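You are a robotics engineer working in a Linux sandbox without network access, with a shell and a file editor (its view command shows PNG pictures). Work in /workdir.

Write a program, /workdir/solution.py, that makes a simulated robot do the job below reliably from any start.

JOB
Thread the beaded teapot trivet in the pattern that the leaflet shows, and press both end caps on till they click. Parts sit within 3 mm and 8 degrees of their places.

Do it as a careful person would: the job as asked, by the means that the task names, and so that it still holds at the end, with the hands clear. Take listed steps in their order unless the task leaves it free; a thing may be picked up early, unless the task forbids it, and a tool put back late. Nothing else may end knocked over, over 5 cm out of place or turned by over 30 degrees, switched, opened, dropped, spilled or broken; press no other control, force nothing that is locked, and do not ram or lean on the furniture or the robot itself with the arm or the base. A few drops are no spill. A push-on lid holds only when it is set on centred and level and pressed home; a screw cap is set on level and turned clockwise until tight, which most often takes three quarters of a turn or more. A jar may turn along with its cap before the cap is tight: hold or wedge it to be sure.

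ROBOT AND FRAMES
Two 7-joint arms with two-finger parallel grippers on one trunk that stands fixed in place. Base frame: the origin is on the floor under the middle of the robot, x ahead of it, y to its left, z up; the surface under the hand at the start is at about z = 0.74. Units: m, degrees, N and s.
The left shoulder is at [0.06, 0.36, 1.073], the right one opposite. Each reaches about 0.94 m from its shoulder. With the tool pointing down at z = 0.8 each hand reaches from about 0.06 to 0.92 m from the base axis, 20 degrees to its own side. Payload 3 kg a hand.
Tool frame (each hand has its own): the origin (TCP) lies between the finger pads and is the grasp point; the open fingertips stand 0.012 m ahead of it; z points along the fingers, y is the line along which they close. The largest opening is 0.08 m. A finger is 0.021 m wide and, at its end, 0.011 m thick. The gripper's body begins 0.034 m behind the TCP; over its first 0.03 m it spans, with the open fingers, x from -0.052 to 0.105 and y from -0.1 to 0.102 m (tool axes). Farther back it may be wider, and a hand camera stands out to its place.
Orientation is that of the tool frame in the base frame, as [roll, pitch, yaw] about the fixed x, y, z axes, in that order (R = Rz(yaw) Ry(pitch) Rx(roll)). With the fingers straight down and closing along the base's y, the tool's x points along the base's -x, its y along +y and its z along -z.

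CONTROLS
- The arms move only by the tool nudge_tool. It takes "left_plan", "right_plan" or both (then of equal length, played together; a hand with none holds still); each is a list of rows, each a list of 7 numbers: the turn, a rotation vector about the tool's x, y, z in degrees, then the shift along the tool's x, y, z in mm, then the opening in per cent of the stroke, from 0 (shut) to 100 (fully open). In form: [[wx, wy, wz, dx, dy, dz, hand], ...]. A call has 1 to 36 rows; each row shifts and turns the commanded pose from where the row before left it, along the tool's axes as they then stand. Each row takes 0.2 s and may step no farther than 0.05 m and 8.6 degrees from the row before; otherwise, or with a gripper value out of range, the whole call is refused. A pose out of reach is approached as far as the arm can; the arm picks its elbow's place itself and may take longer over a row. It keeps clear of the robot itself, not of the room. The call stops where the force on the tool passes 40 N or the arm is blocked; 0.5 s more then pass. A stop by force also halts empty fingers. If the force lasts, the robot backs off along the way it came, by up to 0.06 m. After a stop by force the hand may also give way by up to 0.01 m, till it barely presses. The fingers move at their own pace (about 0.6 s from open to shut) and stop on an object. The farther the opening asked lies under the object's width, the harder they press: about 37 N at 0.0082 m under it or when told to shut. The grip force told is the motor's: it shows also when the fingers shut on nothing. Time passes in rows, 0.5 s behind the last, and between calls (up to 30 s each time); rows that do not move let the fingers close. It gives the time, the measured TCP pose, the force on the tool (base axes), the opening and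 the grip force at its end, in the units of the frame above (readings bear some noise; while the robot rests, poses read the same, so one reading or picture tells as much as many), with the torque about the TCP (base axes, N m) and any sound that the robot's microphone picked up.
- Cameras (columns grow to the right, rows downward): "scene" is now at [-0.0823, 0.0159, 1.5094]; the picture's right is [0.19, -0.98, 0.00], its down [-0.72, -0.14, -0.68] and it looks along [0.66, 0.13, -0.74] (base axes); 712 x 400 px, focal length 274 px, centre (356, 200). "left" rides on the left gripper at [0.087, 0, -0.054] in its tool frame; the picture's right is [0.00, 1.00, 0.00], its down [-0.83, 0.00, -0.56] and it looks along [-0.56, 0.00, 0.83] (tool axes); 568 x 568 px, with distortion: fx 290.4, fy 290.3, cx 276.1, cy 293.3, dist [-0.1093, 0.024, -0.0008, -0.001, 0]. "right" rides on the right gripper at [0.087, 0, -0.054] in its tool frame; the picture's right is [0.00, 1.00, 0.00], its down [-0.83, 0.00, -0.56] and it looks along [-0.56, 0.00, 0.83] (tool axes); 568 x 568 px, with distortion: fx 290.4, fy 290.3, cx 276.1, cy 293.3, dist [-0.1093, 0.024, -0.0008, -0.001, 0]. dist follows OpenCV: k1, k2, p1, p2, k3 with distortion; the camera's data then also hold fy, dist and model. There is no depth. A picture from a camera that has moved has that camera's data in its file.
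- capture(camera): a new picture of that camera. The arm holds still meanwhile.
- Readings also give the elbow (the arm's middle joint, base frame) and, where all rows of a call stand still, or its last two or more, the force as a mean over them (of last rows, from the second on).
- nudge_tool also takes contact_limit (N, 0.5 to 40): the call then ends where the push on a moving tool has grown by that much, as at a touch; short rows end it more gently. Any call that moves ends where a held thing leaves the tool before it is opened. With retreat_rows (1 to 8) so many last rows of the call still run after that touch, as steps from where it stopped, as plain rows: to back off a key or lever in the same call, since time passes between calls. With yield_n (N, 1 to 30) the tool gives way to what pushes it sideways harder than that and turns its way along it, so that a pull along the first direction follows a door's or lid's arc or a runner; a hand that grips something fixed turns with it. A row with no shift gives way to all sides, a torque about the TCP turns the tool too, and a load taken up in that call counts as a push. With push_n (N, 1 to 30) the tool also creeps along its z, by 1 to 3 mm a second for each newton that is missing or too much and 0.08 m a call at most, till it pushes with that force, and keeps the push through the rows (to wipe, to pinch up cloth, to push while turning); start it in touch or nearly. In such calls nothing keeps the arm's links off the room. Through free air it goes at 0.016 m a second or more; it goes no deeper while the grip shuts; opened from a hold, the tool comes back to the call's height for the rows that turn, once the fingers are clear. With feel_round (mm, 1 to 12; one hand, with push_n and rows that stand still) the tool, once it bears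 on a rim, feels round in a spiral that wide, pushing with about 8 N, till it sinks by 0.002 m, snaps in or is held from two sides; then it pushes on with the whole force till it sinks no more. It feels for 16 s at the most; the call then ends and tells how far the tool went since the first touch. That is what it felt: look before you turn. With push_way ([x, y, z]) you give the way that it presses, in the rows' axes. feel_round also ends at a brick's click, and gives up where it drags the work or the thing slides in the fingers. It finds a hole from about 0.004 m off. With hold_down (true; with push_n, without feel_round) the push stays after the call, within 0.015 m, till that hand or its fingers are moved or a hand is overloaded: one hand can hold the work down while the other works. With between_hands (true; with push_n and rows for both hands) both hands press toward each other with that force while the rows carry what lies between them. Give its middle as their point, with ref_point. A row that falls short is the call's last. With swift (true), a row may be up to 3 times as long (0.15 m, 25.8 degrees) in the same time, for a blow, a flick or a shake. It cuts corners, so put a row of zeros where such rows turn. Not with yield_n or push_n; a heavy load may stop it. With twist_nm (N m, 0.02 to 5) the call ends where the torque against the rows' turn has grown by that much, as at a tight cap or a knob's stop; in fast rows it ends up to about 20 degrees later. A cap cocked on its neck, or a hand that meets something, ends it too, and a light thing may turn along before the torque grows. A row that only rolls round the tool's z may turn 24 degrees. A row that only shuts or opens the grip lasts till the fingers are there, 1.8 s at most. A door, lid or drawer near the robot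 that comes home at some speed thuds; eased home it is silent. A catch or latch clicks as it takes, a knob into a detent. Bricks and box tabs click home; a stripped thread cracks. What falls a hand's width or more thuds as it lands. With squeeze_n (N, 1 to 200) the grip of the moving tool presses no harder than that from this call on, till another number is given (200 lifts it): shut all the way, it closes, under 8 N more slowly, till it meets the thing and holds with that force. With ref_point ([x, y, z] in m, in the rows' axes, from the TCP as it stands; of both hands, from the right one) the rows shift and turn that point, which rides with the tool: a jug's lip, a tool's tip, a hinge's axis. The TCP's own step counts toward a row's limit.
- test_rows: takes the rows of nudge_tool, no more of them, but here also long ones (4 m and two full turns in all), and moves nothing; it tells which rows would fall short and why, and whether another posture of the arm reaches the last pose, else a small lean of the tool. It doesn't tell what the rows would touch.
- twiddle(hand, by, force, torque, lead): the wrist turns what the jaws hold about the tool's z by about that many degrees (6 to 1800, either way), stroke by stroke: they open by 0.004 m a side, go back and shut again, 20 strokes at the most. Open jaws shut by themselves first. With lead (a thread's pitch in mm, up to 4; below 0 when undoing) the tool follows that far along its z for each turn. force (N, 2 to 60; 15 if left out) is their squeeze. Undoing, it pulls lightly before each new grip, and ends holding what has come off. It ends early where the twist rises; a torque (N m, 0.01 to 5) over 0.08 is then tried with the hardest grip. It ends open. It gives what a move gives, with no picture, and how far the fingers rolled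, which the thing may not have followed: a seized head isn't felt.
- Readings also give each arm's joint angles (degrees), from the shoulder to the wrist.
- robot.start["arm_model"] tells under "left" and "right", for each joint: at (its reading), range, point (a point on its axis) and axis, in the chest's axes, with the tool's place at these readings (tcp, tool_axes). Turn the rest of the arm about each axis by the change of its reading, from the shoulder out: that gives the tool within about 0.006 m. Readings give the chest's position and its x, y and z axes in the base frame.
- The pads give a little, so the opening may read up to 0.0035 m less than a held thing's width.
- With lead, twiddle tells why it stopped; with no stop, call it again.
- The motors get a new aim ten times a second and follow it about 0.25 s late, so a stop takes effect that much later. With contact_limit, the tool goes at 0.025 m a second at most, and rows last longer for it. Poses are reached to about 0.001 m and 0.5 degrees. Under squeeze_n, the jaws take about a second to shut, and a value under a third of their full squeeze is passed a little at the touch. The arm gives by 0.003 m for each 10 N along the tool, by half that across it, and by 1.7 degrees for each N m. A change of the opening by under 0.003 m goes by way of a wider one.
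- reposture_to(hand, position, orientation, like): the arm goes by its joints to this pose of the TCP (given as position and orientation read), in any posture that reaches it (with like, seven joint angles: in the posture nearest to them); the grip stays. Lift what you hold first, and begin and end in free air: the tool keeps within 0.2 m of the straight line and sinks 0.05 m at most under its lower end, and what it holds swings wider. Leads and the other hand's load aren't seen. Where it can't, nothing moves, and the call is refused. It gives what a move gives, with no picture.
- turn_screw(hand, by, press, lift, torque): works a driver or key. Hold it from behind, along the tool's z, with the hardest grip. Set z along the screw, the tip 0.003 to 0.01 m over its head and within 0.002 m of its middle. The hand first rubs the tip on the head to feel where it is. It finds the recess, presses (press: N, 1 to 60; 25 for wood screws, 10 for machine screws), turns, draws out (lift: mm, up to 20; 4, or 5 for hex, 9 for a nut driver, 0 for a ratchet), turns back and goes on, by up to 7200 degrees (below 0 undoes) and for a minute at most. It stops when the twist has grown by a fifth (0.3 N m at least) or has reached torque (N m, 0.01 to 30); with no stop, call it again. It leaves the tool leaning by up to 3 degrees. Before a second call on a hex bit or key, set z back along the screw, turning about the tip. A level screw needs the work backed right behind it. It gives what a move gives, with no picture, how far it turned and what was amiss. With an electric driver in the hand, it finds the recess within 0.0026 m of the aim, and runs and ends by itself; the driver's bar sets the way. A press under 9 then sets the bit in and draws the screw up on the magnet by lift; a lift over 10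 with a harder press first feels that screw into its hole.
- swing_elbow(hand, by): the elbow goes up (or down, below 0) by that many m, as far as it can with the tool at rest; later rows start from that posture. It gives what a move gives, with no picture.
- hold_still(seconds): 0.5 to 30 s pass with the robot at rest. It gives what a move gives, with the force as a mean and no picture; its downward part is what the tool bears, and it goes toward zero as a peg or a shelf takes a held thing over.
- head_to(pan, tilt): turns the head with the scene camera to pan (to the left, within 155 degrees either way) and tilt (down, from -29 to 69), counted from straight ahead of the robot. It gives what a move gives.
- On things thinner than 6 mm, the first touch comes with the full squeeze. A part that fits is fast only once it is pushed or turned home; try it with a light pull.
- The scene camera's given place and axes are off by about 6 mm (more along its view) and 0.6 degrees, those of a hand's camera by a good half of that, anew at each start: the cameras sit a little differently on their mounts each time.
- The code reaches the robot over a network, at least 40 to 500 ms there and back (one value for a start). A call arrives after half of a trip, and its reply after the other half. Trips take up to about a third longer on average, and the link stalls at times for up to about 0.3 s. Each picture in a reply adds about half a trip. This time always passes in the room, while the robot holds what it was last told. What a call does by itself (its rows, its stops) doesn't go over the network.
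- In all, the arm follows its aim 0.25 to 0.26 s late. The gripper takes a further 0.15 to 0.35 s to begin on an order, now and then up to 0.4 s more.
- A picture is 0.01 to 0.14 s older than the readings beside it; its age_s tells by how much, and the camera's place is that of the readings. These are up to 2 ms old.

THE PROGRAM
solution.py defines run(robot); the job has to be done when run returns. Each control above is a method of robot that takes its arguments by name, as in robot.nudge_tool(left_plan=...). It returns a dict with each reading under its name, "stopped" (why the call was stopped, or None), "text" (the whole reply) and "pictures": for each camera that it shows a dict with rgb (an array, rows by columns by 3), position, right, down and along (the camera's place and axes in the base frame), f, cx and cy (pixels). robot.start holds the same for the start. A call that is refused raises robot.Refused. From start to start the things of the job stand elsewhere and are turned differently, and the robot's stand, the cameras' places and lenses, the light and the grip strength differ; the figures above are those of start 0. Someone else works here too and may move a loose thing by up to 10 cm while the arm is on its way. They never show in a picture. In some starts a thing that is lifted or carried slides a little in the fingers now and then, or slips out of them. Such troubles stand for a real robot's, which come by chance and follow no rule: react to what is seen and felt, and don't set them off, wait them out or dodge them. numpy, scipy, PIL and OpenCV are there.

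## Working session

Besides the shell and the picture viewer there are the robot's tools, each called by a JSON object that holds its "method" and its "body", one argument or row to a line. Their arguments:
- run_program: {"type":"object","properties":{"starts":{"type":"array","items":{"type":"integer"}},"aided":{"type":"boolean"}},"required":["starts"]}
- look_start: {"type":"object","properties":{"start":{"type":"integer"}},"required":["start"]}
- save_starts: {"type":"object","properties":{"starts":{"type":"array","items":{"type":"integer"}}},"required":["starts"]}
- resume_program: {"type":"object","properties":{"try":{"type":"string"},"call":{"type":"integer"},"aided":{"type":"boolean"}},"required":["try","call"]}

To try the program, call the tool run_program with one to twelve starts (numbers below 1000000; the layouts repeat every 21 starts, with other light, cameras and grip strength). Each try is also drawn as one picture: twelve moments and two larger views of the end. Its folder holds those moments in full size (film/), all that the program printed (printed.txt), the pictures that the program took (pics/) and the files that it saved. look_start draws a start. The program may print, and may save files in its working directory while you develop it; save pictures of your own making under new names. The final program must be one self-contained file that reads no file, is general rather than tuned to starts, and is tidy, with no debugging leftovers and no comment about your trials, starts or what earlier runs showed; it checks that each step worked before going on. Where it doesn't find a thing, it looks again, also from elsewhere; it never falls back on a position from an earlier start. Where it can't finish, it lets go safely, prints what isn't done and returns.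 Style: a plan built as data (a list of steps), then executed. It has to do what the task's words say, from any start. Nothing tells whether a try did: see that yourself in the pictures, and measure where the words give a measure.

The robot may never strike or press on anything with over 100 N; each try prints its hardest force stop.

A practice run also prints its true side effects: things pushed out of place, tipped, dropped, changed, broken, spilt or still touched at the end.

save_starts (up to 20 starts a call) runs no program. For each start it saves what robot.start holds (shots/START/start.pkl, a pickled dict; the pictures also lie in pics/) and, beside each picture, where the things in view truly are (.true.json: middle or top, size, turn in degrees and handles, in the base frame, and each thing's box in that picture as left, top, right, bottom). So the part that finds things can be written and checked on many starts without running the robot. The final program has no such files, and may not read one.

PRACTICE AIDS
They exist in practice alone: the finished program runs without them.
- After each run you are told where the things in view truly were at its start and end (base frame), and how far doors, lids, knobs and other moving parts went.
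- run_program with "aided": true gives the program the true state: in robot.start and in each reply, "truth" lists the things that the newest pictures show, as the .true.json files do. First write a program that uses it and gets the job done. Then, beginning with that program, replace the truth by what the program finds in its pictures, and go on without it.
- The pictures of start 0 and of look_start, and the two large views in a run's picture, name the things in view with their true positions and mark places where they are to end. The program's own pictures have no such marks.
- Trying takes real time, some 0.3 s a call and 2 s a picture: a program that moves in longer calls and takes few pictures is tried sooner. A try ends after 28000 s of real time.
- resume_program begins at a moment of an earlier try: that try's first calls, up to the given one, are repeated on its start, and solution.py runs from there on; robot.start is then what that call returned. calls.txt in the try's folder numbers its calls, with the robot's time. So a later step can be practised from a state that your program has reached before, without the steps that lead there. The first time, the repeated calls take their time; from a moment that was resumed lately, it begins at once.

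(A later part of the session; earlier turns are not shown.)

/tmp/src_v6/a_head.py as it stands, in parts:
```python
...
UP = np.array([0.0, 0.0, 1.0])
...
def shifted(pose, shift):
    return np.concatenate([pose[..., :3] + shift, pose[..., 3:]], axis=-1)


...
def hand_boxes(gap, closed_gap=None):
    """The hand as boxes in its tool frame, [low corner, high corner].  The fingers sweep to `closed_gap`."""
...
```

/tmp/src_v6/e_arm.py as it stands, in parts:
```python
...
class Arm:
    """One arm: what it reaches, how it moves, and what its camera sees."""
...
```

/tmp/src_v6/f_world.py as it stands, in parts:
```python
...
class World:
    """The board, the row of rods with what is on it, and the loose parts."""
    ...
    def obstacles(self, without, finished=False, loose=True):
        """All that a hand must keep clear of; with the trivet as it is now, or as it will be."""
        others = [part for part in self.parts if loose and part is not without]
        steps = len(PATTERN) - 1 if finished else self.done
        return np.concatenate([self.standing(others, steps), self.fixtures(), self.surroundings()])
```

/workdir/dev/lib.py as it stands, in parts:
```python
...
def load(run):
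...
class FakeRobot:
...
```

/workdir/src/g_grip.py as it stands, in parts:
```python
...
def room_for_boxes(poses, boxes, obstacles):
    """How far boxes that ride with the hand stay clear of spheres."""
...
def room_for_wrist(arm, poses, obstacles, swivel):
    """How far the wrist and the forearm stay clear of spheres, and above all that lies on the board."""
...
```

```bash
cd /workdir; cat src/d_frame.py; cat dev/logger.py; cat dev/ed.py; cat dev/x/lineup.py; cat /tmp/s2.py
```

```text
# ---------------------------------------------------------------- seeing the rods and the bars


def row_way(frame):
    """The direction of the row of rods.  A frame is [x, y, turn] of that row's middle."""
    return np.array([-np.sin(np.radians(frame[2])), np.cos(np.radians(frame[2])), 0.0])


def rod_point(frame, rod, z):
    return np.array([frame[0], frame[1], z]) + ROD_OFFSETS[rod] * row_way(frame)


def fit_frame(views, guess, covered, search):
    """Finds the row of rods within `search` of a guess, from their sides above the heights `covered`."""
    step = 0.00025
    shifts = np.arange(-1.5 * search - 0.012, 1.5 * search + 0.012, step)
    half = round(ROD_RADIUS / step)
    responses, slopes = [], []
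    for view, rod in product(views, range(4)):
        heights = np.arange(ROD_TIPS[rod] - 0.006, max(covered[rod] + 0.002, ROD_TIPS[rod] - 0.07), -0.003)
        points = np.array([rod_point(guess, rod, z) for z in heights]).reshape(-1, 3)
        points = points[view.sees(points) & (np.linalg.norm(points - view.place, axis=1) < 0.3)]
        points = points[unit(view.place - points)[:, 2] < 0.95]
        if len(points):
            sideways = unit(np.cross(points - view.place, UP))
            line = points[:, None] + sideways[:, None] * shifts[:, None]
            colours = cv2.GaussianBlur(view.sample(view.rgb, line), (0, 0), sigmaX=1.5, sigmaY=0.6)
            edge = edge_strength(colours, 1.0)
            wood = likeness(view.sample(view.tints, line), ROD) ** 0.3
            responses.append(np.sqrt(np.roll(edge, half, 1) * np.roll(edge, -half, 1)) * wood)
            swing = np.radians(np.cross(UP, ROD_OFFSETS[rod] * row_way(guess)))
            slopes.append(np.column_stack([sideways[:, :2], sideways @ swing]))
    if not responses:
        return None
    responses, slopes = np.concatenate(responses), np.concatenate(slopes)
    index = np.arange(len(slopes))
    moves = np.arange(-search, search + 1e-6, 0.001)
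    trials = np.array(list(product(moves, moves, np.arange(-4.0, 4.1))))
    columns = np.round((trials @ slopes.T - shifts[0]) / step).astype(int).clip(0, len(shifts) - 1)
    fit = trials[np.sqrt(responses)[index, columns].mean(1).argmax()]
    near = responses ** 2 * (np.abs(shifts - (slopes @ fit)[:, None]) < 0.0015)
    strength = np.sqrt(near.max(1))
    near = np.maximum(near - 0.5 * near.max(1, keepdims=True), 0) + 1e-12
    found = near @ shifts / near.sum(1)
    for _ in range(6):
        weight = np.minimum(strength / 3, 1) / (1 + ((found - slopes @ fit) / 0.0004) ** 2)
        hold = np.diag([0.3, 0.3, 0.0003])
        fit = np.linalg.lstsq(np.vstack([slopes * weight[:, None], hold]), np.r_[found * weight, 0, 0, 0], rcond=None)[0]
    note('frame', guess + fit, len(weight), np.mean(weight > 0.5), np.median(np.abs(found - slopes @ fit)))
    return guess + fit if np.mean(weight > 0.5) > 0.35 and np.sum(weight > 0.5) > 20 else None


def bar_axes(way, normal=UP):
    """A bar's own axes: along its length, across it, and through its holes."""
    side = unit(np.cross(normal, way))
    return np.column_stack([way, side, np.cross(way, side)])


def hole_mouths(kind, centre, axes):
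    return centre + ROD_OFFSETS[:, None] * axes[..., None, :, 0] + kind.height / 2 * axes[..., None, :, 2]


def hole_score(view, kind, mouths, normal=UP):
    """How far the picture has dark spots in a bar's wood at these places."""
    ring = circle(normal, 12)
    inner, outer = (view.sample(view.tints, mouths[..., None, :] + ring * radius) for radius in (0.0018, 0.0066))
    contrast = np.sort(outer[..., 2] - inner[..., 2], axis=-1)[..., :8].mean(-1)
    return np.clip(contrast / 0.5, 0, 1) * np.sqrt(likeness(outer, kind)).mean(-1)


def find_bar(view, kind, board, taken):
    """A bar that lies flat, by its row of holes: middle and axes, or None."""
    grid = search_grid(view, board, 0.0015, reach=0.36)
    grid[:, 2] = BOARD_Z + kind.height
    places = grid[view.sample(cv2.GaussianBlur(likeness(view.tints, kind), (0, 0), 4), grid) > 0.15]
    places = places[view.sees(places) & ~taken(places)]
    holes = np.array(list(islice(peaks(places, hole_score(view, kind, places), 0.2, 0.012), 20)))
    best, least = None, 2.9
    for first, second in combinations(holes, 2):
        span = np.linalg.norm(second - first)
        for apart in (1, 2, 3):
            if abs(span / (apart * 0.036) - 1) > 0.12:
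                continue
            pitch = (second - first) / apart
            for before in range(4 - apart):
                mouths = first + (np.arange(4)[:, None] - before) * pitch
                hit = np.linalg.norm(mouths[:, None] - holes, axis=-1).min(1) < 0.004
                body = mouths.mean(0) + np.array([-1.9, -1, 0, 1, 1.9])[:, None] * pitch
                woods = {sort: np.sqrt(likeness(view.sample(view.tints, body), sort)) for sort in BAR_KINDS}
                wood = woods[kind]
                score = hit.sum() + wood.mean() - 0.6 if max(BAR_KINDS, key=lambda sort: woods[sort].mean()) is kind else 0
                if hole_score(view, kind, body[1:-1]).mean() > 0.12:
                    continue  # a dark line, not a row of holes
                if score > least and (hit.all() or wood[[0, -1]].min() > 0.45 and view.sees(body).all()):
                    middle = view.place + (mouths.mean(0) - view.place) * 0.036 / np.linalg.norm(pitch)
                    best, least = (middle - UP * kind.height / 2, bar_axes(unit(pitch))), score
    return best


def find_tipped_bar(views, kind, board, taken, rods_box):
    """A bar that hides its holes, by its colour: on its side, or aslant behind the board.  Middle and axes, or None."""
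    step, edge = 0.002, board[0] + BOARD_HALF[0]
    grid = plane_grid(board - BOARD_HALF - (0.0, 0.08), board + BOARD_HALF + (0.022, 0.0), BOARD_Z + 0.010, step)
    wood = np.zeros(grid.shape[:2], np.float32)
    for view in views:
        near = (unit(view.place - grid)[..., 2] > 0.7) & ~taken(grid)
        near[near] = view.sees(grid[near]) & ~crosses_box(view.place, grid[near], rods_box)
        wood[near] = np.maximum(wood[near], likeness(view.sample(view.tints, grid[near]), kind))
    offsets, fits = plane_grid((-0.1, -0.1), (0.101, 0.101), 0.0, step), []
    for way in circle(UP, 180)[:90]:
        along, aside = np.abs(offsets @ way) - BAR_LENGTH / 2, np.abs(offsets @ np.cross(UP, way))
        parts = [(along < 0) & (aside < 0.006), (along > 0.004) & (along < 0.024) & (aside < 0.006),
                 (along < 0) & (aside > 0.016) & (aside < 0.022)]
        score = cv2.filter2D(wood, -1, sum(k * part / part.sum() for k, part in zip((1, -0.5, -0.5), parts)),
                             borderType=cv2.BORDER_CONSTANT)
        fits.append((score.max(), grid.reshape(-1, 3)[score.argmax()], way))
    score, centre, way = max(fits, key=lambda fit: fit[0])
    note('tipped', kind.name, score, centre, way)
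    if score < 0.4:
        return None
    if centre[0] < edge:
        return centre, bar_axes(way, np.cross(way, UP))
    return np.array([edge + 0.011, centre[1], BOARD_Z]), bar_axes(np.array([0.0, 1.0, 0.0]), unit([1, 0, 0.9]))


def sight_holes(view, kind, centre, axes, slack=0.003):
    """The holes of a bar that show near where they are thought to be: [(hole's number, line of sight)]."""
    found = []
    for number, mouth in enumerate(hole_mouths(kind, centre, axes)):
        rim = mouth + circle(axes[:, 2], 8) * 0.005
        if view.sees(rim).all() and unit(view.place - mouth) @ axes[:, 2] > 0.33:
            steps = np.arange(-slack, slack + 1e-6, 0.001)
            near = mouth + np.array(list(product(steps, steps))) @ axes[:, :2].T
            score = hole_score(view, kind, near, axes[:, 2])
            weight = np.maximum(score - 0.9 * score.max(), 0) + 1e-9
            middle, radius, support = fit_circle(view, weight @ near / weight.sum(), axes[:, 2], HOLE_RADIUS, 0.0015, 0.0002)
            if score.max() > 0.15 and support > 0.6 and abs(radius / HOLE_RADIUS - 1) < 0.3:
                found.append((number, view.place, unit(middle - view.place)))
    return found


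def fit_bar(kind, centre, axes, holes, leeway):
    """Moves a bar so that its holes lie on the lines of sight.  `leeway` is how far it may shift and turn."""
    numbers, places, rays = (np.array(column) for column in zip(*holes))

    def moved(values):
        return centre + axes @ values[:3], axes @ Rotation.from_rotvec([0, *values[3:]], degrees=True).as_matrix()

    def misses(values):
        angles = np.cross(unit(hole_mouths(kind, *moved(values * leeway))[numbers] - places), rays)
        return np.concatenate([angles.ravel() / 0.0015, values])

    centre_now, axes_now = moved(least_squares(misses, np.zeros(5), loss="cauchy").x * leeway)
    missed = np.linalg.norm(np.cross(hole_mouths(kind, centre_now, axes_now)[numbers] - places, rays), axis=1)
    return centre_now, axes_now, [hole for hole, miss in zip(holes, missed) if miss < 0.0015]


def bar_end_heights(view, kind, frame, seat):
    """How far each half of a threaded bar is above its seat, by its far edge; None where that is not seen."""
    way, middle = row_way(frame), np.array([frame[0], frame[1], seat])
    back = np.cross(way, UP)
    back *= np.sign(back @ (middle - view.place))
    lifts = np.arange(-0.008, 0.09, 0.0005)
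    heights = []
    for side in (1, -1):
        edge = middle + side * np.linspace(0.025, 0.07, 15)[:, None] * way + (back * kind.width + UP * kind.height) / 2
        points = edge[:, None] + lifts[:, None] * UP
        inside, outside = (likeness(view.sample(view.tints, points + back * k), kind) ** 0.15 for k in (-0.001, 0.001))
        score = np.median((inside - outside) * view.sees(points), axis=0)
        weight = np.maximum(score - 0.8 * score.max(), 0) * (np.abs(lifts - lifts[score.argmax()]) < 0.005)
        heights.append(weight @ lifts / weight.sum() if score.max() > 0.3 else None)
    return heights


# ---- development only: records every picture with the true state
import os as _os, pickle as _pickle, traceback as _tb, time as _time
_LOG = []
class _Proxy:
    def __init__(s, r): s._r = r; s.start = r.start; s.Refused = r.Refused; s.n = 0; s.last = r.start
    def __getattr__(s, name):
        f = getattr(s._r, name)
        def call(**kw):
            out = f(**kw); s.n += 1
            pics = out.get('pictures') or {}
            _LOG.append(dict(n=s.n, call=name, kw=kw, out={k: v for k, v in out.items() if k != 'pictures'},
                             pics={c: {k: v for k, v in p.items() if k != 'rgb'} for c, p in pics.items()}))
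            return out
        return call
_run = run
_NOTES = open('notes.txt', 'w')
def note(*a):
    with np.printoptions(precision=4, suppress=True, linewidth=200):
        print('[%d]' % _PX.n, *a, file=_NOTES, flush=True)
def note_world(w):
    note('WORLD', w.board, w.frame)
    for p in w.parts: note('   ', p.kind.name, p.centre, round(p.trust, 2), p.axes[:, 0] if p.kind.shape == 'bar' else '')
    if not _os.path.exists("world.pkl"): _pickle.dump(dict(board=w.board, frame=w.frame, parts=[(p.kind.name, p.centre, p.axes, p.trust) for p in w.parts]), open('world.pkl', 'wb'))
def run(robot):
    global _PX
    _PX = _Proxy(robot)
    t0 = _time.time()
    try:
        _run(_PX)
    except Exception:
        _tb.print_exc(); note(_tb.format_exc())
    finally:
        _pickle.dump(dict(start={k: v for k, v in robot.start.items()}, log=_LOG), open('log.pkl', 'wb'))
        print('calls', _PX.n, 'pics', sum(len(e['pics']) for e in _LOG), 'real s', round(_time.time() - t0), 'cpu', round(_time.process_time()))
def sub(path, old, new, count=1):
    path='/workdir/src/'+path; s=open(path).read()
    assert s.count(old)>=1, (path, old)
    open(path,'w').write(s.replace(old,new,count))
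def between(path, start, end, new):
    path='/workdir/src/'+path; s=open(path).read()
    a=s.index(start); b=s.index(end,a+1) if end else len(s)
    open(path,'w').write(s[:a]+new+s[b:])
def run(robot):
    job = Job(robot); arm = job.arms[0]; job.arms[1].park()
    rng = np.random.default_rng(1)
    for i in range(14):
        target = np.array([rng.choice([0.605, 0.655, 0.705]), rng.uniform(0.0, 0.25), 0.96, -90, 0, 0])
        start = np.array([target[0] + rng.uniform(-0.1, 0.05), target[1] + rng.choice([-0.15, 0.15]), 0.94, rng.uniform(-150, -20), 0, 0])
        arm.go(start)
        aside = shifted(target, (0.054, 0, 0.002))
        if i % 2: arm.go(aside, 0.015)
        else: arm.follow(np.vstack([np.linspace(start, aside, 15), aside]))
        arm.look(); e0 = arm.error * 1000; out = []
        for k in range(4):
            arm.go(arm.aim(target), 0.012)
            miss = arm.true_place() - target[:3]; out.append(miss * 1000)
            if k < 3: arm.error = arm.error + miss * (1.0 if i < 7 else 0.7)
        low = shifted(target, -UP * 0.02)
        arm.move(arm.aim(low), 0.003, contact_limit=4); m = (arm.true_place() - low[:3]) * 1000
        v = arm.look()
        note(i, 'e0', e0.round(1), *[o.round(1) for o in out], 'low', m.round(1), 'seen', ((v.tool_place - low[:3]) * 1000).round(1))
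exec(open('dev/lib.py').read())
rows=[]
for run in sorted(sum((glob.glob(g) for g in sys.argv[1:]),[])):
    d=pickle.load(open(run+'/log.pkl','rb')); L={e['n']:e for e in d['log']}
    W=pickle.load(open(run+'/world.pkl','rb')); held=None
    for l in open(run+'/notes.txt'):
        m=re.match(r'\[(\d+)\] held (?!bar).*?\[(.*?)\]',l)
        if m: held=np.array(m.group(2).split(),float)/1000; nl=int(m.group(1))
        m=re.match(r'\[(\d+)\] thread (\d+) (\S+)',l)
        if not m: continue
        n,step=int(m.group(1)),int(m.group(2)); kind,rod=PATTERN[step]
        if rod is None: continue
        hand='left' if 'left_plan' in L[n]['kw'] else 'right'
        p=L[nl]['pics'][hand]; A=nearest_rotation(np.column_stack([p[k] for k in ("right","down","along")]))@CAMERA_AXES.T
        tool=np.array(p['position'])-A@CAMERA_PLACE; mis=tool-L[nl-1]['out'][hand+'_position']
        tgt=rod_point(W['frame'],rod,0)-A@held
        e1=(L[n-1]['out'][hand+'_position']+mis-tgt)[:2]; e2=(L[n]['out'][hand+'_position']+mis-tgt)[:2]
        rows.append((run[5:],step,*e1*1000,*e2*1000,*mis*1000))
a=np.array([r[2:] for r in rows]); print(len(a),'mean',a.mean(0),'std',a.std(0))
r=np.hypot(a[:,0],a[:,1]); print('pcts above',np.percentile(r,[50,80,90,95,99,100]),'change in insertion',np.percentile(np.hypot(*(a[:,2:4]-a[:,:2]).T),[50,90,99,100]))
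for i in np.argsort(-r)[:14]: print(rows[i][:2],a[i].round(1))
```

```bash
cd /workdir; cat > /tmp/seat.py <<'E'
import glob,re,numpy as np
rows=[]
for run in sorted(glob.glob('runs/03[1-5]*')):
    try: lines=open(run+'/notes.txt').read().splitlines()
    except: continue
    for i,l in enumerate(lines):
        m=re.match(r'\[(\d+)\] seat (\d+) \[(.*?)\] (\S+) (\S+) (\S+)',l)
        if m: rows.append((run[5:],int(m.group(1)),int(m.group(2)),np.array(m.group(3).split(),float),*map(float,m.group(4,5,6))))
print(len(rows))
for name,sel in (('bead',lambda r:r[2]<18),('cap',lambda r:r[2]>=18)):
    R=[r for r in rows if sel(r)]
    a=np.array([r[4:] for r in R]); print(name,len(R)); print(np.percentile(a,[0,1,5,50,95,99,100],axis=0).round(2))
    odd=[r for r in R if r[4]>2.4 or r[5]<0.72 or r[6]<0.42]
    for r in odd[:40]: print('  ',r[:3],r[3].round(1),np.round(r[4:],2))
E
python3 /tmp/seat.py; ls runs | tail -30; df -h /workdir | tail -1
```

```text
643
bead 521
[[0.02 0.8  0.25]
 [0.06 0.83 0.33]
 [0.18 0.88 0.38]
 [0.73 0.95 0.58]
 [1.31 0.98 0.72]
 [1.56 1.   0.75]
 [1.95 1.   0.77]]
   ('031_start22', 174, 0) [ 0.7  0.8 -0.3] [0.95 0.93 0.39]
   ('031_start24', 138, 0) [-1.8 -0.6  2. ] [1.05 0.9  0.26]
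   ('031_start26', 157, 0) [-0.7  1.   1.9] [0.97 0.93 0.38]
   ('031_start27', 248, 0) [-0.1 -0.2 -0. ] [0.25 0.93 0.4 ]
   ('031_start30', 96, 0) [0.4 0.  0.9] [0.7  0.98 0.36]
   ('031_start30', 138, 3) [ 1.  -2.7 -4.5] [0.97 0.85 0.41]
   ('031_start31', 169, 0) [-0.6 -0.5  1.4] [0.57 0.98 0.38]
   ('031_start31', 211, 3) [ 1.9 -2.5 -3.5] [0.54 0.97 0.39]
   ('033_start32', 159, 0) [-0.3  0.7  1.6] [0.76 0.9  0.4 ]
   ('033_start36', 77, 0) [0.  0.1 0.5] [0.24 0.95 0.31]
   ('033_start36', 119, 3) [ 1.9 -2.3 -4.1] [0.15 0.95 0.4 ]
   ('033_start40', 179, 0) [-0.5 -0.2  1.7] [0.32 0.95 0.41]
   ('033_start43', 184, 0) [-0.8 -0.   0.6] [0.51 0.95 0.38]
   ('033_start44', 112, 0) [ 1.1 -1.3 -1.8] [1.25 0.93 0.36]
   ('033_start44', 154, 3) [ 2.8 -3.3 -6. ] [0.18 0.88 0.38]
   ('033_start45', 148, 0) [-0.1 -0.   0.3] [0.12 0.97 0.32]
   ('033_start45', 191, 3) [ 1.6 -2.1 -3.7] [0.02 0.93 0.41]
   ('033_start47', 158, 0) [-0.8 -0.3  0.6] [0.6  0.92 0.39]
   ('033_start47', 200, 3) [ 2.  -2.2 -3.6] [0.47 0.98 0.39]
   ('034_start42', 103, 0) [-0.4  0.5  0.6] [0.53 0.92 0.38]
   ('034_start46', 101, 0) [-0.3  0.   1.1] [0.18 0.9  0.39]
   ('034_start50', 233, 0) [-0.3  0.9  0.6] [0.85 0.97 0.41]
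   ('034_start51', 106, 0) [-0.4 -1.4  0.6] [1.4  0.92 0.35]
   ('034_start52', 159, 0) [-1.3  0.3  1.2] [0.76 0.93 0.38]
   ('034_start53', 176, 0) [-0.6 -0.4 -0.7] [0.96 0.95 0.37]
   ('034_start53', 218, 3) [-1.  -0.7 -2.3] [1.95 0.87 0.38]
   ('034_start53', 385, 13) [-1.   0.8  1.5] [0.7  0.95 0.4 ]
   ('034_start54', 206, 0) [-1.1  0.3  1.7] [0.52 0.97 0.28]
   ('034_start54', 248, 3) [ 1.4 -0.6 -1.5] [0.85 0.9  0.41]
   ('034_start55', 157, 0) [-0.6  0.4  0.9] [0.44 0.95 0.36]
   ('034_start56', 137, 0) [-0.5  0.6  1. ] [0.55 0.95 0.35]
   ('034_start57', 99, 0) [-1.1  1.1  1.6] [1.13 0.93 0.34]
   ('035_start50', 212, 0) [ 0.6  0.2 -0.7] [0.38 0.93 0.39]
   ('035_start56', 136, 0) [-0.6  0.4  0.9] [0.42 0.9  0.37]
   ('035_start58', 122, 0) [-0.7 -0.1  0.8] [0.38 0.93 0.34]
   ('035_start58', 165, 3) [ 0.5 -0.6  0.2] [0.85 0.92 0.37]
   ('035_start58', 184, 4) [ 0.1  0.8 -0.5] [0.46 0.97 0.41]
   ('035_start58', 315, 13) [ 0.  -0.3  0.9] [0.49 0.93 0.35]
   ('035_start59', 159, 0) [ 0.7 -0.1  0.3] [0.82 0.93 0.33]
   ('035_start60', 135, 0) [-0.7  0.4  0.7] [0.6  0.92 0.35]
cap 122
[[0.08 0.42 0.09]
 [0.19 0.47 0.1 ]
 [0.36 0.67 0.42]
 [1.12 0.86 0.62]
 [2.16 1.   0.73]
 [2.84 1.   0.75]
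 [3.08 1.   0.75]]
   ('031_start22', 569, 19) [ 5.3 -6.8 -6.5] [1.72 0.7  0.6 ]
   ('031_start22', 576, 19) [  9.8 -12.9 -13.3] [2.45 0.75 0.62]
   ('031_start24', 427, 18) [-3.2 -2.9  4.7] [0.83 0.72 0.56]
   ('031_start27', 703, 19) [-2.1  2.1  4.2] [0.8  0.68 0.63]
   ('033_start32', 507, 18) [-2.7 -4.   6.1] [0.76 0.68 0.44]
   ('033_start43', 575, 19) [  9.6 -11.8 -11.5] [2.7  0.67 0.6 ]
   ('033_start43', 582, 19) [ 4.6 -6.1 -5.8] [1.45 0.67 0.61]
   ('033_start45', 673, 18) [-3.1 -3.4  6.1] [1.05 0.72 0.53]
   ('034_start53', 482, 18) [ 6.1  8.  -7.4] [1.8  0.67 0.47]
   ('034_start53', 489, 18) [ 6.3  8.7 -7.9] [2.06 0.68 0.46]
   ('035_start50', 684, 18) [ 25.6  -1.2 -41.6] [1.91 0.47 0.1 ]
   ('035_start50', 686, 18) [ 28.8  19.3 -43.4] [0.74 0.5  0.09]
   ('035_start50', 688, 18) [-0.2 -2.7 -9.8] [3.08 0.52 0.11]
   ('035_start50', 697, 18) [ 27.9  -1.1 -46. ] [1.87 0.47 0.11]
   ('035_start50', 699, 18) [ 24.6  20.3 -40.4] [2.16 0.55 0.1 ]
   ('035_start50', 701, 18) [  2.   -3.8 -15.9] [2.88 0.42 0.14]
   ('035_start59', 551, 19) [ 1.8 -3.1 -1.4] [1.66 0.7  0.59]
   ('035_start60', 736, 19) [ 5.1 -7.1 -7.4] [1.34 0.7  0.61]
   ('035_start63', 525, 19) [-3.   3.2  4.9] [0.57 0.7  0.66]
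   ('035_start65', 504, 19) [  8.8 -11.9 -11.5] [2.52 0.82 0.6 ]
   ('035_start66', 530, 19) [ 1.3 -2.5 -0.3] [1.79 0.67 0.56]
   ('035_start66', 537, 19) [-2.   1.5  3.2] [0.86 0.68 0.59]
033_start32
033_start36
033_start40
033_start43
033_start44
033_start45
033_start47
033_start52
034_start42
034_start46
034_start50
034_start51
034_start52
034_start53
034_start54
034_start55
034_start56
034_start57
035_start50
035_start56
035_start58
035_start59
035_start60
035_start61
035_start63
035_start64
035_start65
035_start66
036_start50
036_start63
/dev/vda        252G  3.2G   78G   4% /
```

```bash
cd /workdir; grep -n -B8 -A6 "met something" runs/035_start60/notes.txt | cut -c1-230; cat dev/lib.py | head -60; grep -h "touch " runs/03[3-5]*/notes.txt | cut -c1-100 | shuf -n 12 --random-source=solution.py
```

```text
208-[488] pick end cap [ 0.5964 -0.0672  0.7601] left [  0.5964  -0.0672   0.7656 -40.       0.       0.    ] 0.0337 0.0 0.06 err [ 0.1564  2.1434 -1.1032]
209-[491] gap 0.0192
210-[491] path 29 1.0 [[596, -69, 777], [606, -58, 782], [634, -24, 792], [662, 10, 782], [690, 44, 820], [709, 81, 862], [709, 126, 862], [709, 170, 882], [709, 215, 882], [709, 260, 919]]
211-[492] TROUBLE the end cap slipped out [  0.7085   0.2518   0.9052 -87.4     -0.4      0.6   ]
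212-[493] search end cap
213-[495] elbow left [0.3, 59.2, 23.7, 47.3, -22.1, 106.7, -182.0]
214-[520] centred left [2.9, 9.2, 1.9, 130.6, 17.0, 34.8, -40.0] [-0.3929 -0.1685  0.2   ]
215-[522] pick end cap [0.6118 0.2976 0.7618] left [  0.6089   0.3004   0.7704 -30.6265 -10.0354  -5.9664] 0.0337 0.0 0.09 err [ 0.6004 -0.1305 -0.3803]
216:[524] TROUBLE the fingers met something on the way to the end cap [  0.6094   0.3004   0.8264 -30.6    -10.6     -5.9   ]
217-[537] elbow left [25.9, 52.3, -16.4, 67.3, -17.2, 46.6, 67.6]
218-[539] axis end cap [0. 0. 1.] 0.0 3
219-[539] inspected end cap [0.9003 0.2296 0.7484] [0. 0. 1.] 0.0 3.4895354225678705
220-[542] centred left [6.8, 54.3, 1.9, 62.8, 8.5, 39.8, -31.5] [-0.3071 -0.5065 -0.4   ]
221-[544] pick end cap [0.9002 0.2297 0.7481] left [  0.8972   0.2306   0.7604 -34.862  -24.0832   4.3188] 0.0337 1.83 0.06 err [ 0.8627  0.5587 -0.8198]
222-[547] gap 0.0189
import pickle,glob,os,sys,json,time
import numpy as np,cv2
np.set_printoptions(precision=4,suppress=True,linewidth=200)
def note(*a): pass
for _f in sorted(glob.glob('/workdir/src/*.py')):
    exec(compile(open(_f).read(),_f,'exec'))
def load(run):
    run=run if '/' in run else glob.glob('/workdir/runs/'+run+'*')[0] if not os.path.exists('/workdir/runs/'+run) else '/workdir/runs/'+run
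    d=pickle.load(open(run+'/log.pkl','rb')); shots=[]; last=d['start']; truth={}
    files=sorted(glob.glob(run+'/pics/*.png'),key=lambda f:int(os.path.basename(f).split("_")[0]))
    files=files[len(files)-sum(len(e['pics']) for e in d['log']):]
    for e in d['log']:
        if 'left_position' in e['out']: last=e['out']
        for c,p in e['pics'].items():
            p=dict(p); p['rgb']=cv2.imread(files[len(shots)])[...,::-1].copy()
            shots.append(dict(n=e['n'],cam=c,pic=p,gap=last.get(c+'_finger_gap'),truth=e['out'].get('truth') or [],read=last))
    return d,shots
def all_truth(shots):
    out=[]
    for s in shots:
        for t in s['truth']:
            c=t.get('centre')
            if c is not None and not any(o['name']==t['name'] and np.linalg.norm(np.subtract(o['centre'],c))<0.004 for o in out): out.append(t)
    return out
def tile(ims,cols,path='/tmp/a.png'):
    ims=list(ims)
    while len(ims)%cols: ims.append(np.zeros_like(ims[0]))
    cv2.imwrite(path,np.vstack([np.hstack(ims[i:i+cols]) for i in range(0,len(ims),cols)])[...,::-1])
def surveyed(run):
    M=pickle.load(open('/workdir/dev/mounts.pkl','rb'))
    d,sh=load(run); board=find_board([View(p) for p in d['start']['pictures'].values()],0.004)
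    vs=[]
    for s in sh:
        v=View(s['pic'],M[run,s['cam']]); v.balance(board); v.arm=s['cam']; vs.append(v)
    return d,sh,find_board(vs,0.002),vs
class FakeRobot:
    def __init__(s,start): s.start=start
def offline(run):
    W=pickle.load(open('/workdir/dev/worlds.pkl','rb'))[run]
    d=pickle.load(open('/workdir/'+run+'/log.pkl','rb'))
    arms=[Arm(FakeRobot(d['start']),n) for n in ('left','right')]
    w=World(W['board']); w.frame=W['frame']
    K={k.name:k for k in ROUND_KINDS+BAR_KINDS}
    w.parts=[Part(K[n],c,a) for n,c,a,t in W['parts']]
    return w,arms
def in_hand(part,pose):
    A=tool_axes(pose); return Part(part.kind,(part.centre-pose[:3])@A,A.T@part.axes)
import re
def mounts(run):
    M={}
    for l in open(run+'/notes.txt'):
        m=re.match(r'\[\d+\] mount (\w+) \[(.*?)\]',l)
        if m: M[m.group(1)]=np.array(m.group(2).split(),float)/1000
    return M
def views_of(run,a=0,b=9999):
    d,sh=load(run); M=mounts(run); board=pickle.load(open(run+'/world.pkl','rb'))['board']; out=[]; col={}
    for s in sh:
        if a<=s['n']<=b and s['cam'] in M:
            v=View(s['pic'],M[s['cam']],s['gap']); col[s['cam']]=v.balance(board,col.get(s['cam'])); v.n=s['n']; v.truth=s['truth']; out.append(v)
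    return board,out
[524] touch [ 0.2011 -0.2066  1.3015] [0.2, 0.6, 0.2]
[717] touch [-0.6741 -0.2863  0.7434] [-0.4, -0.6, 1.2]
[473] touch [-0.3087  0.8221  0.716 ] [-0.3, -0.1, 0.8]
[732] touch [ 0.9432 -0.2831  0.8112] [0.5, -0.4, 2.2]
[466] touch [0.6765 0.8672 0.6519] [-0.4, -1.3, 0.8]
[704] touch [-0.0287 -0.5811 -3.842 ] [-0.2, 0.3, 0.2]
[514] touch [-0.3629 -0.478   0.9818] [-0.1, 0.7, -0.2]
[788] touch [-0.8144  0.7047 -2.1659] [-0.6, -0.3, 0.2]
[578] touch [-0.2515  0.9655  1.1523] [0.6, 0.5, 0.7]
[535] touch [0.5973 0.364  0.919 ] [-1.0, 0.5, 1.3]
[593] touch [0.3299 0.9353 1.2011] [-0.7, 0.1, 1.1]
[516] touch [-0.0331 -0.9458  0.8682] [-0.3, 0.8, 0.1]
```

```bash
cd /workdir; cat runs/03[1-5]*/notes.txt | grep TROUBLE | sed -E 's/^\[[0-9]+\] TROUBLE //; s/\[.*//' | sed -E 's/(red|green|black|cream) bead/bead/' | sort | uniq -c | sort -rn
```

```text
     17 the bead slipped out 
     15 the end cap did not click 
      8 the left hand did not get there 
      7 the fingers met something on the way to the end cap 
      3 the thin pale bar slipped out 
      3 the fingers did not close on the end cap 
      3 the end cap slipped out 
      2 the thick dark bar slipped out 
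      2 no bead is to be found 
      1 the fingers met something on the way to the bead 
      1 the fingers did not close on the thin pale bar 
      1 the fingers did not close on the bead 
      1 the end cap is not in its place 
```

```bash
cd /workdir; cat > /tmp/u.py <<'E'
exec(open('dev/lib.py').read())
run='runs/035_start60'
d=pickle.load(open(run+'/log.pkl','rb')); W=pickle.load(open(run+'/world.pkl','rb'))
arm=Arm(FakeRobot(d['start']),'left'); w=World(W['board']); w.frame=W['frame']; w.done=18
print(w.frame)
pose=np.array([0.6089,0.3004,0.7704,-30.6265,-10.0354,-5.9664])
ob=w.obstacles(None)
for dz in np.arange(0,0.11,0.008):
    p=shifted(pose,UP*dz)[None]; B=hand_boxes(0.0337)
    print(round(dz,3),[round(room_for_boxes(p,B[i:i+1],ob)[0]*1000,1) for i in range(len(B))],round(room_for_wrist(arm,p,ob,0)[0]*1000,1))
for e in d['log']:
    if 521<=e['n']<=525: print(e['n'],e['call'],{k:v for k,v in e['kw'].items() if 'plan' not in k},e['out'].get('stopped'),e['out'].get('left_position'),e['out'].get('left_contact_force'),e['out'].get('left_ft_torque'),e['out'].get('left_joint angles'))
E
python3 /tmp/u.py; grep -h "met something" runs/03[1-5]*/notes.txt -B1 -H| cut -c1-220
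```

```text
[0.6549 0.2062 0.3056]
0.0 [np.float64(8.9), np.float64(17.9), np.float64(26.6), np.float64(14.4), np.float64(23.1), np.float64(31.2), np.float64(13.6), np.float64(6.7), np.float64(4.0), np.float64(45.4), np.float64(65.2), np.float64(24.0), np.float64(14.1)] 56.5
0.008 [np.float64(9.0), np.float64(24.2), np.float64(33.0), np.float64(15.9), np.float64(29.2), np.float64(37.8), np.float64(13.3), np.float64(8.6), np.float64(2.6), np.float64(52.8), np.float64(72.5), np.float64(26.4), np.float64(18.4)] 62.4
0.016 [np.float64(13.4), np.float64(31.2), np.float64(38.4), np.float64(20.2), np.float64(35.7), np.float64(37.2), np.float64(14.0), np.float64(12.2), np.float64(1.2), np.float64(60.3), np.float64(72.2), np.float64(30.6), np.float64(24.3)] 68.6
0.024 [np.float64(19.8), np.float64(34.9), np.float64(37.0), np.float64(26.1), np.float64(34.6), np.float64(36.6), np.float64(17.7), np.float64(10.9), np.float64(-0.1), np.float64(67.9), np.float64(70.9), np.float64(35.9), np.float64(31.0)] 75.2
0.032 [np.float64(27.0), np.float64(33.5), np.float64(36.9), np.float64(32.7), np.float64(33.9), np.float64(36.7), np.float64(18.5), np.float64(9.5), np.float64(-1.5), np.float64(75.5), np.float64(70.0), np.float64(41.9), np.float64(38.1)] 82.0
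0.04 [np.float64(32.6), np.float64(33.4), np.float64(37.2), np.float64(33.7), np.float64(33.9), np.float64(37.8), np.float64(16.1), np.float64(8.1), np.float64(-2.7), np.float64(83.2), np.float64(70.0), np.float64(48.5), np.float64(43.8)] 89.1
0.048 [np.float64(31.0), np.float64(33.9), np.float64(39.0), np.float64(32.9), np.float64(35.1), np.float64(39.2), np.float64(14.7), np.float64(6.7), np.float64(-2.2), np.float64(90.9), np.float64(69.9), np.float64(55.4), np.float64(49.9)] 96.2
0.056 [np.float64(30.3), np.float64(36.0), np.float64(41.3), np.float64(32.8), np.float64(37.4), np.float64(38.8), np.float64(13.3), np.float64(7.4), np.float64(0.5), np.float64(98.6), np.float64(70.3), np.float64(61.4), np.float64(56.3)] 103.5
0.064 [np.float64(30.4), np.float64(38.8), np.float64(39.6), np.float64(33.3), np.float64(37.3), np.float64(37.9), np.float64(14.0), np.float64(7.0), np.float64(8.2), np.float64(106.4), np.float64(71.6), np.float64(67.6), np.float64(63.1)] 110.9
0.072 [np.float64(32.0), np.float64(36.2), np.float64(38.0), np.float64(35.0), np.float64(35.3), np.float64(37.0), np.float64(13.2), np.float64(11.0), np.float64(15.3), np.float64(114.2), np.float64(73.7), np.float64(74.0), np.float64(70.1)] 118.3
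0.08 [np.float64(35.2), np.float64(34.5), np.float64(36.9), np.float64(35.3), np.float64(34.3), np.float64(36.7), np.float64(15.5), np.float64(17.3), np.float64(19.9), np.float64(122.0), np.float64(76.5), np.float64(80.7), np.float64(77.3)] 125.9
0.088 [np.float64(33.8), np.float64(33.4), np.float64(37.2), np.float64(34.4), np.float64(33.9), np.float64(36.7), np.float64(20.3), np.float64(24.4), np.float64(25.9), np.float64(123.9), np.float64(79.9), np.float64(87.6), np.float64(84.6)] 133.4
0.096 [np.float64(32.2), np.float64(33.8), np.float64(36.9), np.float64(33.5), np.float64(34.0), np.float64(37.1), np.float64(26.4), np.float64(31.0), np.float64(32.6), np.float64(124.8), np.float64(83.9), np.float64(94.6), np.float64(92.1)] 141.0
0.104 [np.float64(30.7), np.float64(33.4), np.float64(38.0), np.float64(32.8), np.float64(34.3), np.float64(39.0), np.float64(33.2), np.float64(36.6), np.float64(39.7), np.float64(126.1), np.float64(88.5), np.float64(101.8), np.float64(99.6)] 148.7
521 nudge_tool {} None [0.6092, 0.2995, 0.8608] [0.4, 0.6, -0.7] [0.01, -0.01, 0.0] [2.2, 18.5, 3.6, 130.9, 20.5, 25.4, -43.9]
522 capture {'camera': 'left'} None None None None None
523 nudge_tool {} None [0.6081, 0.3003, 0.861] [-0.3, -0.3, -0.1] [0.0, -0.03, -0.03] [2.1, 18.3, 3.6, 131.1, 20.6, 25.3, -44.1]
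524 nudge_tool {'contact_limit': 4} stopped in row 9 (left hand): the force on the tool changed by as much as was asked; the commanded pose now lies on the row's line, as far along as the tool got [0.6094, 0.3004, 0.8264] [-0.5, -0.3, 1.2] [-0.03, -0.06, -0.03] [1.0, 23.3, 5.1, 130.3, 22.5, 20.9, -46.3]
525 nudge_tool {} None [0.6094, 0.3001, 0.9341] [-0.4, 0.1, -0.5] [0.02, 0.03, 0.0] [2.8, 9.5, 2.0, 130.3, 16.2, 35.0, -39.2]
runs/031_start31/notes.txt-[124] pick end cap [0.856  0.132  0.7503] left [  0.8579   0.1312   0.7618  -4.2165 -17.1591   3.3979] 0.0337 2.1 0.06 err [ 0.2335  0.635  -1.0204]
runs/031_start31/notes.txt:[126] TROUBLE the fingers met something on the way to the end cap [  0.8576   0.1304   0.766   -4.2    -16.9      3.5   ]
--
runs/033_start52/notes.txt-[80] pick green bead [0.8301 0.2947 0.7521] left [ 0.8252  0.2944  0.7579  0.0604 -5.0732  2.8917] 0.038400000000000004 0.75 0.06 err [ 0.9653 -3.0052 -3.6875]
runs/033_start52/notes.txt:[82] TROUBLE the fingers met something on the way to the green bead [ 0.8237  0.2967  0.766  -0.1    -5.2     2.6   ]
--
runs/033_start52/notes.txt-[146] pick end cap [0.856  0.1311 0.7504] left [  0.8578   0.1308   0.7626  -3.281  -18.4287   1.0599] 0.0337 1.96 0.06 err [ 2.7718 -0.3775 -3.2715]
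runs/033_start52/notes.txt:[148] TROUBLE the fingers met something on the way to the end cap [  0.8557   0.1315   0.7681  -3.2    -18.5      1.3   ]
runs/033_start52/notes.txt-[152] pick end cap [0.856  0.1311 0.7504] left [  0.8576   0.1308   0.7619  -3.2038 -18.7657   1.1266] 0.0337 2.17 0.06 err [ 3.3702 -0.9834 -2.7188]
runs/033_start52/notes.txt:[154] TROUBLE the fingers met something on the way to the end cap [  0.8548   0.1309   0.7688  -3.     -18.5      0.8   ]
runs/033_start52/notes.txt-[158] pick end cap [0.856  0.1309 0.7504] left [  0.8561   0.1313   0.7627  -3.7066 -20.2535  -1.9156] 0.0337 2.38 0.06 err [ 2.1523 -1.9222 -3.9913]
runs/033_start52/notes.txt:[160] TROUBLE the fingers met something on the way to the end cap [  0.8542   0.1311   0.7697  -4.     -20.6     -1.7   ]
runs/033_start52/notes.txt-[164] pick end cap [0.8561 0.1308 0.7504] left [  0.8571   0.1307   0.7617  -2.771  -18.3053   0.2846] 0.0337 2.43 0.06 err [ 2.9706  0.4321 -4.4842]
runs/033_start52/notes.txt:[166] TROUBLE the fingers met something on the way to the end cap [  0.8539   0.1315   0.7693  -2.9    -18.2      0.3   ]
--
runs/034_start52/notes.txt-[101] pick end cap [0.8559 0.131  0.7504] left [  0.8578   0.1305   0.7615  -3.233  -19.4122   2.302 ] 0.0337 2.28 0.06 err [ 1.3478 -0.0483 -0.913 ]
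runs/034_start52/notes.txt:[103] TROUBLE the fingers met something on the way to the end cap [  0.8577   0.1302   0.7651  -3.1    -19.1      2.4   ]
--
runs/035_start60/notes.txt-[522] pick end cap [0.6118 0.2976 0.7618] left [  0.6089   0.3004   0.7704 -30.6265 -10.0354  -5.9664] 0.0337 0.0 0.09 err [ 0.6004 -0.1305 -0.3803]
runs/035_start60/notes.txt:[524] TROUBLE the fingers met something on the way to the end cap [  0.6094   0.3004   0.8264 -30.6    -10.6     -5.9   ]
```

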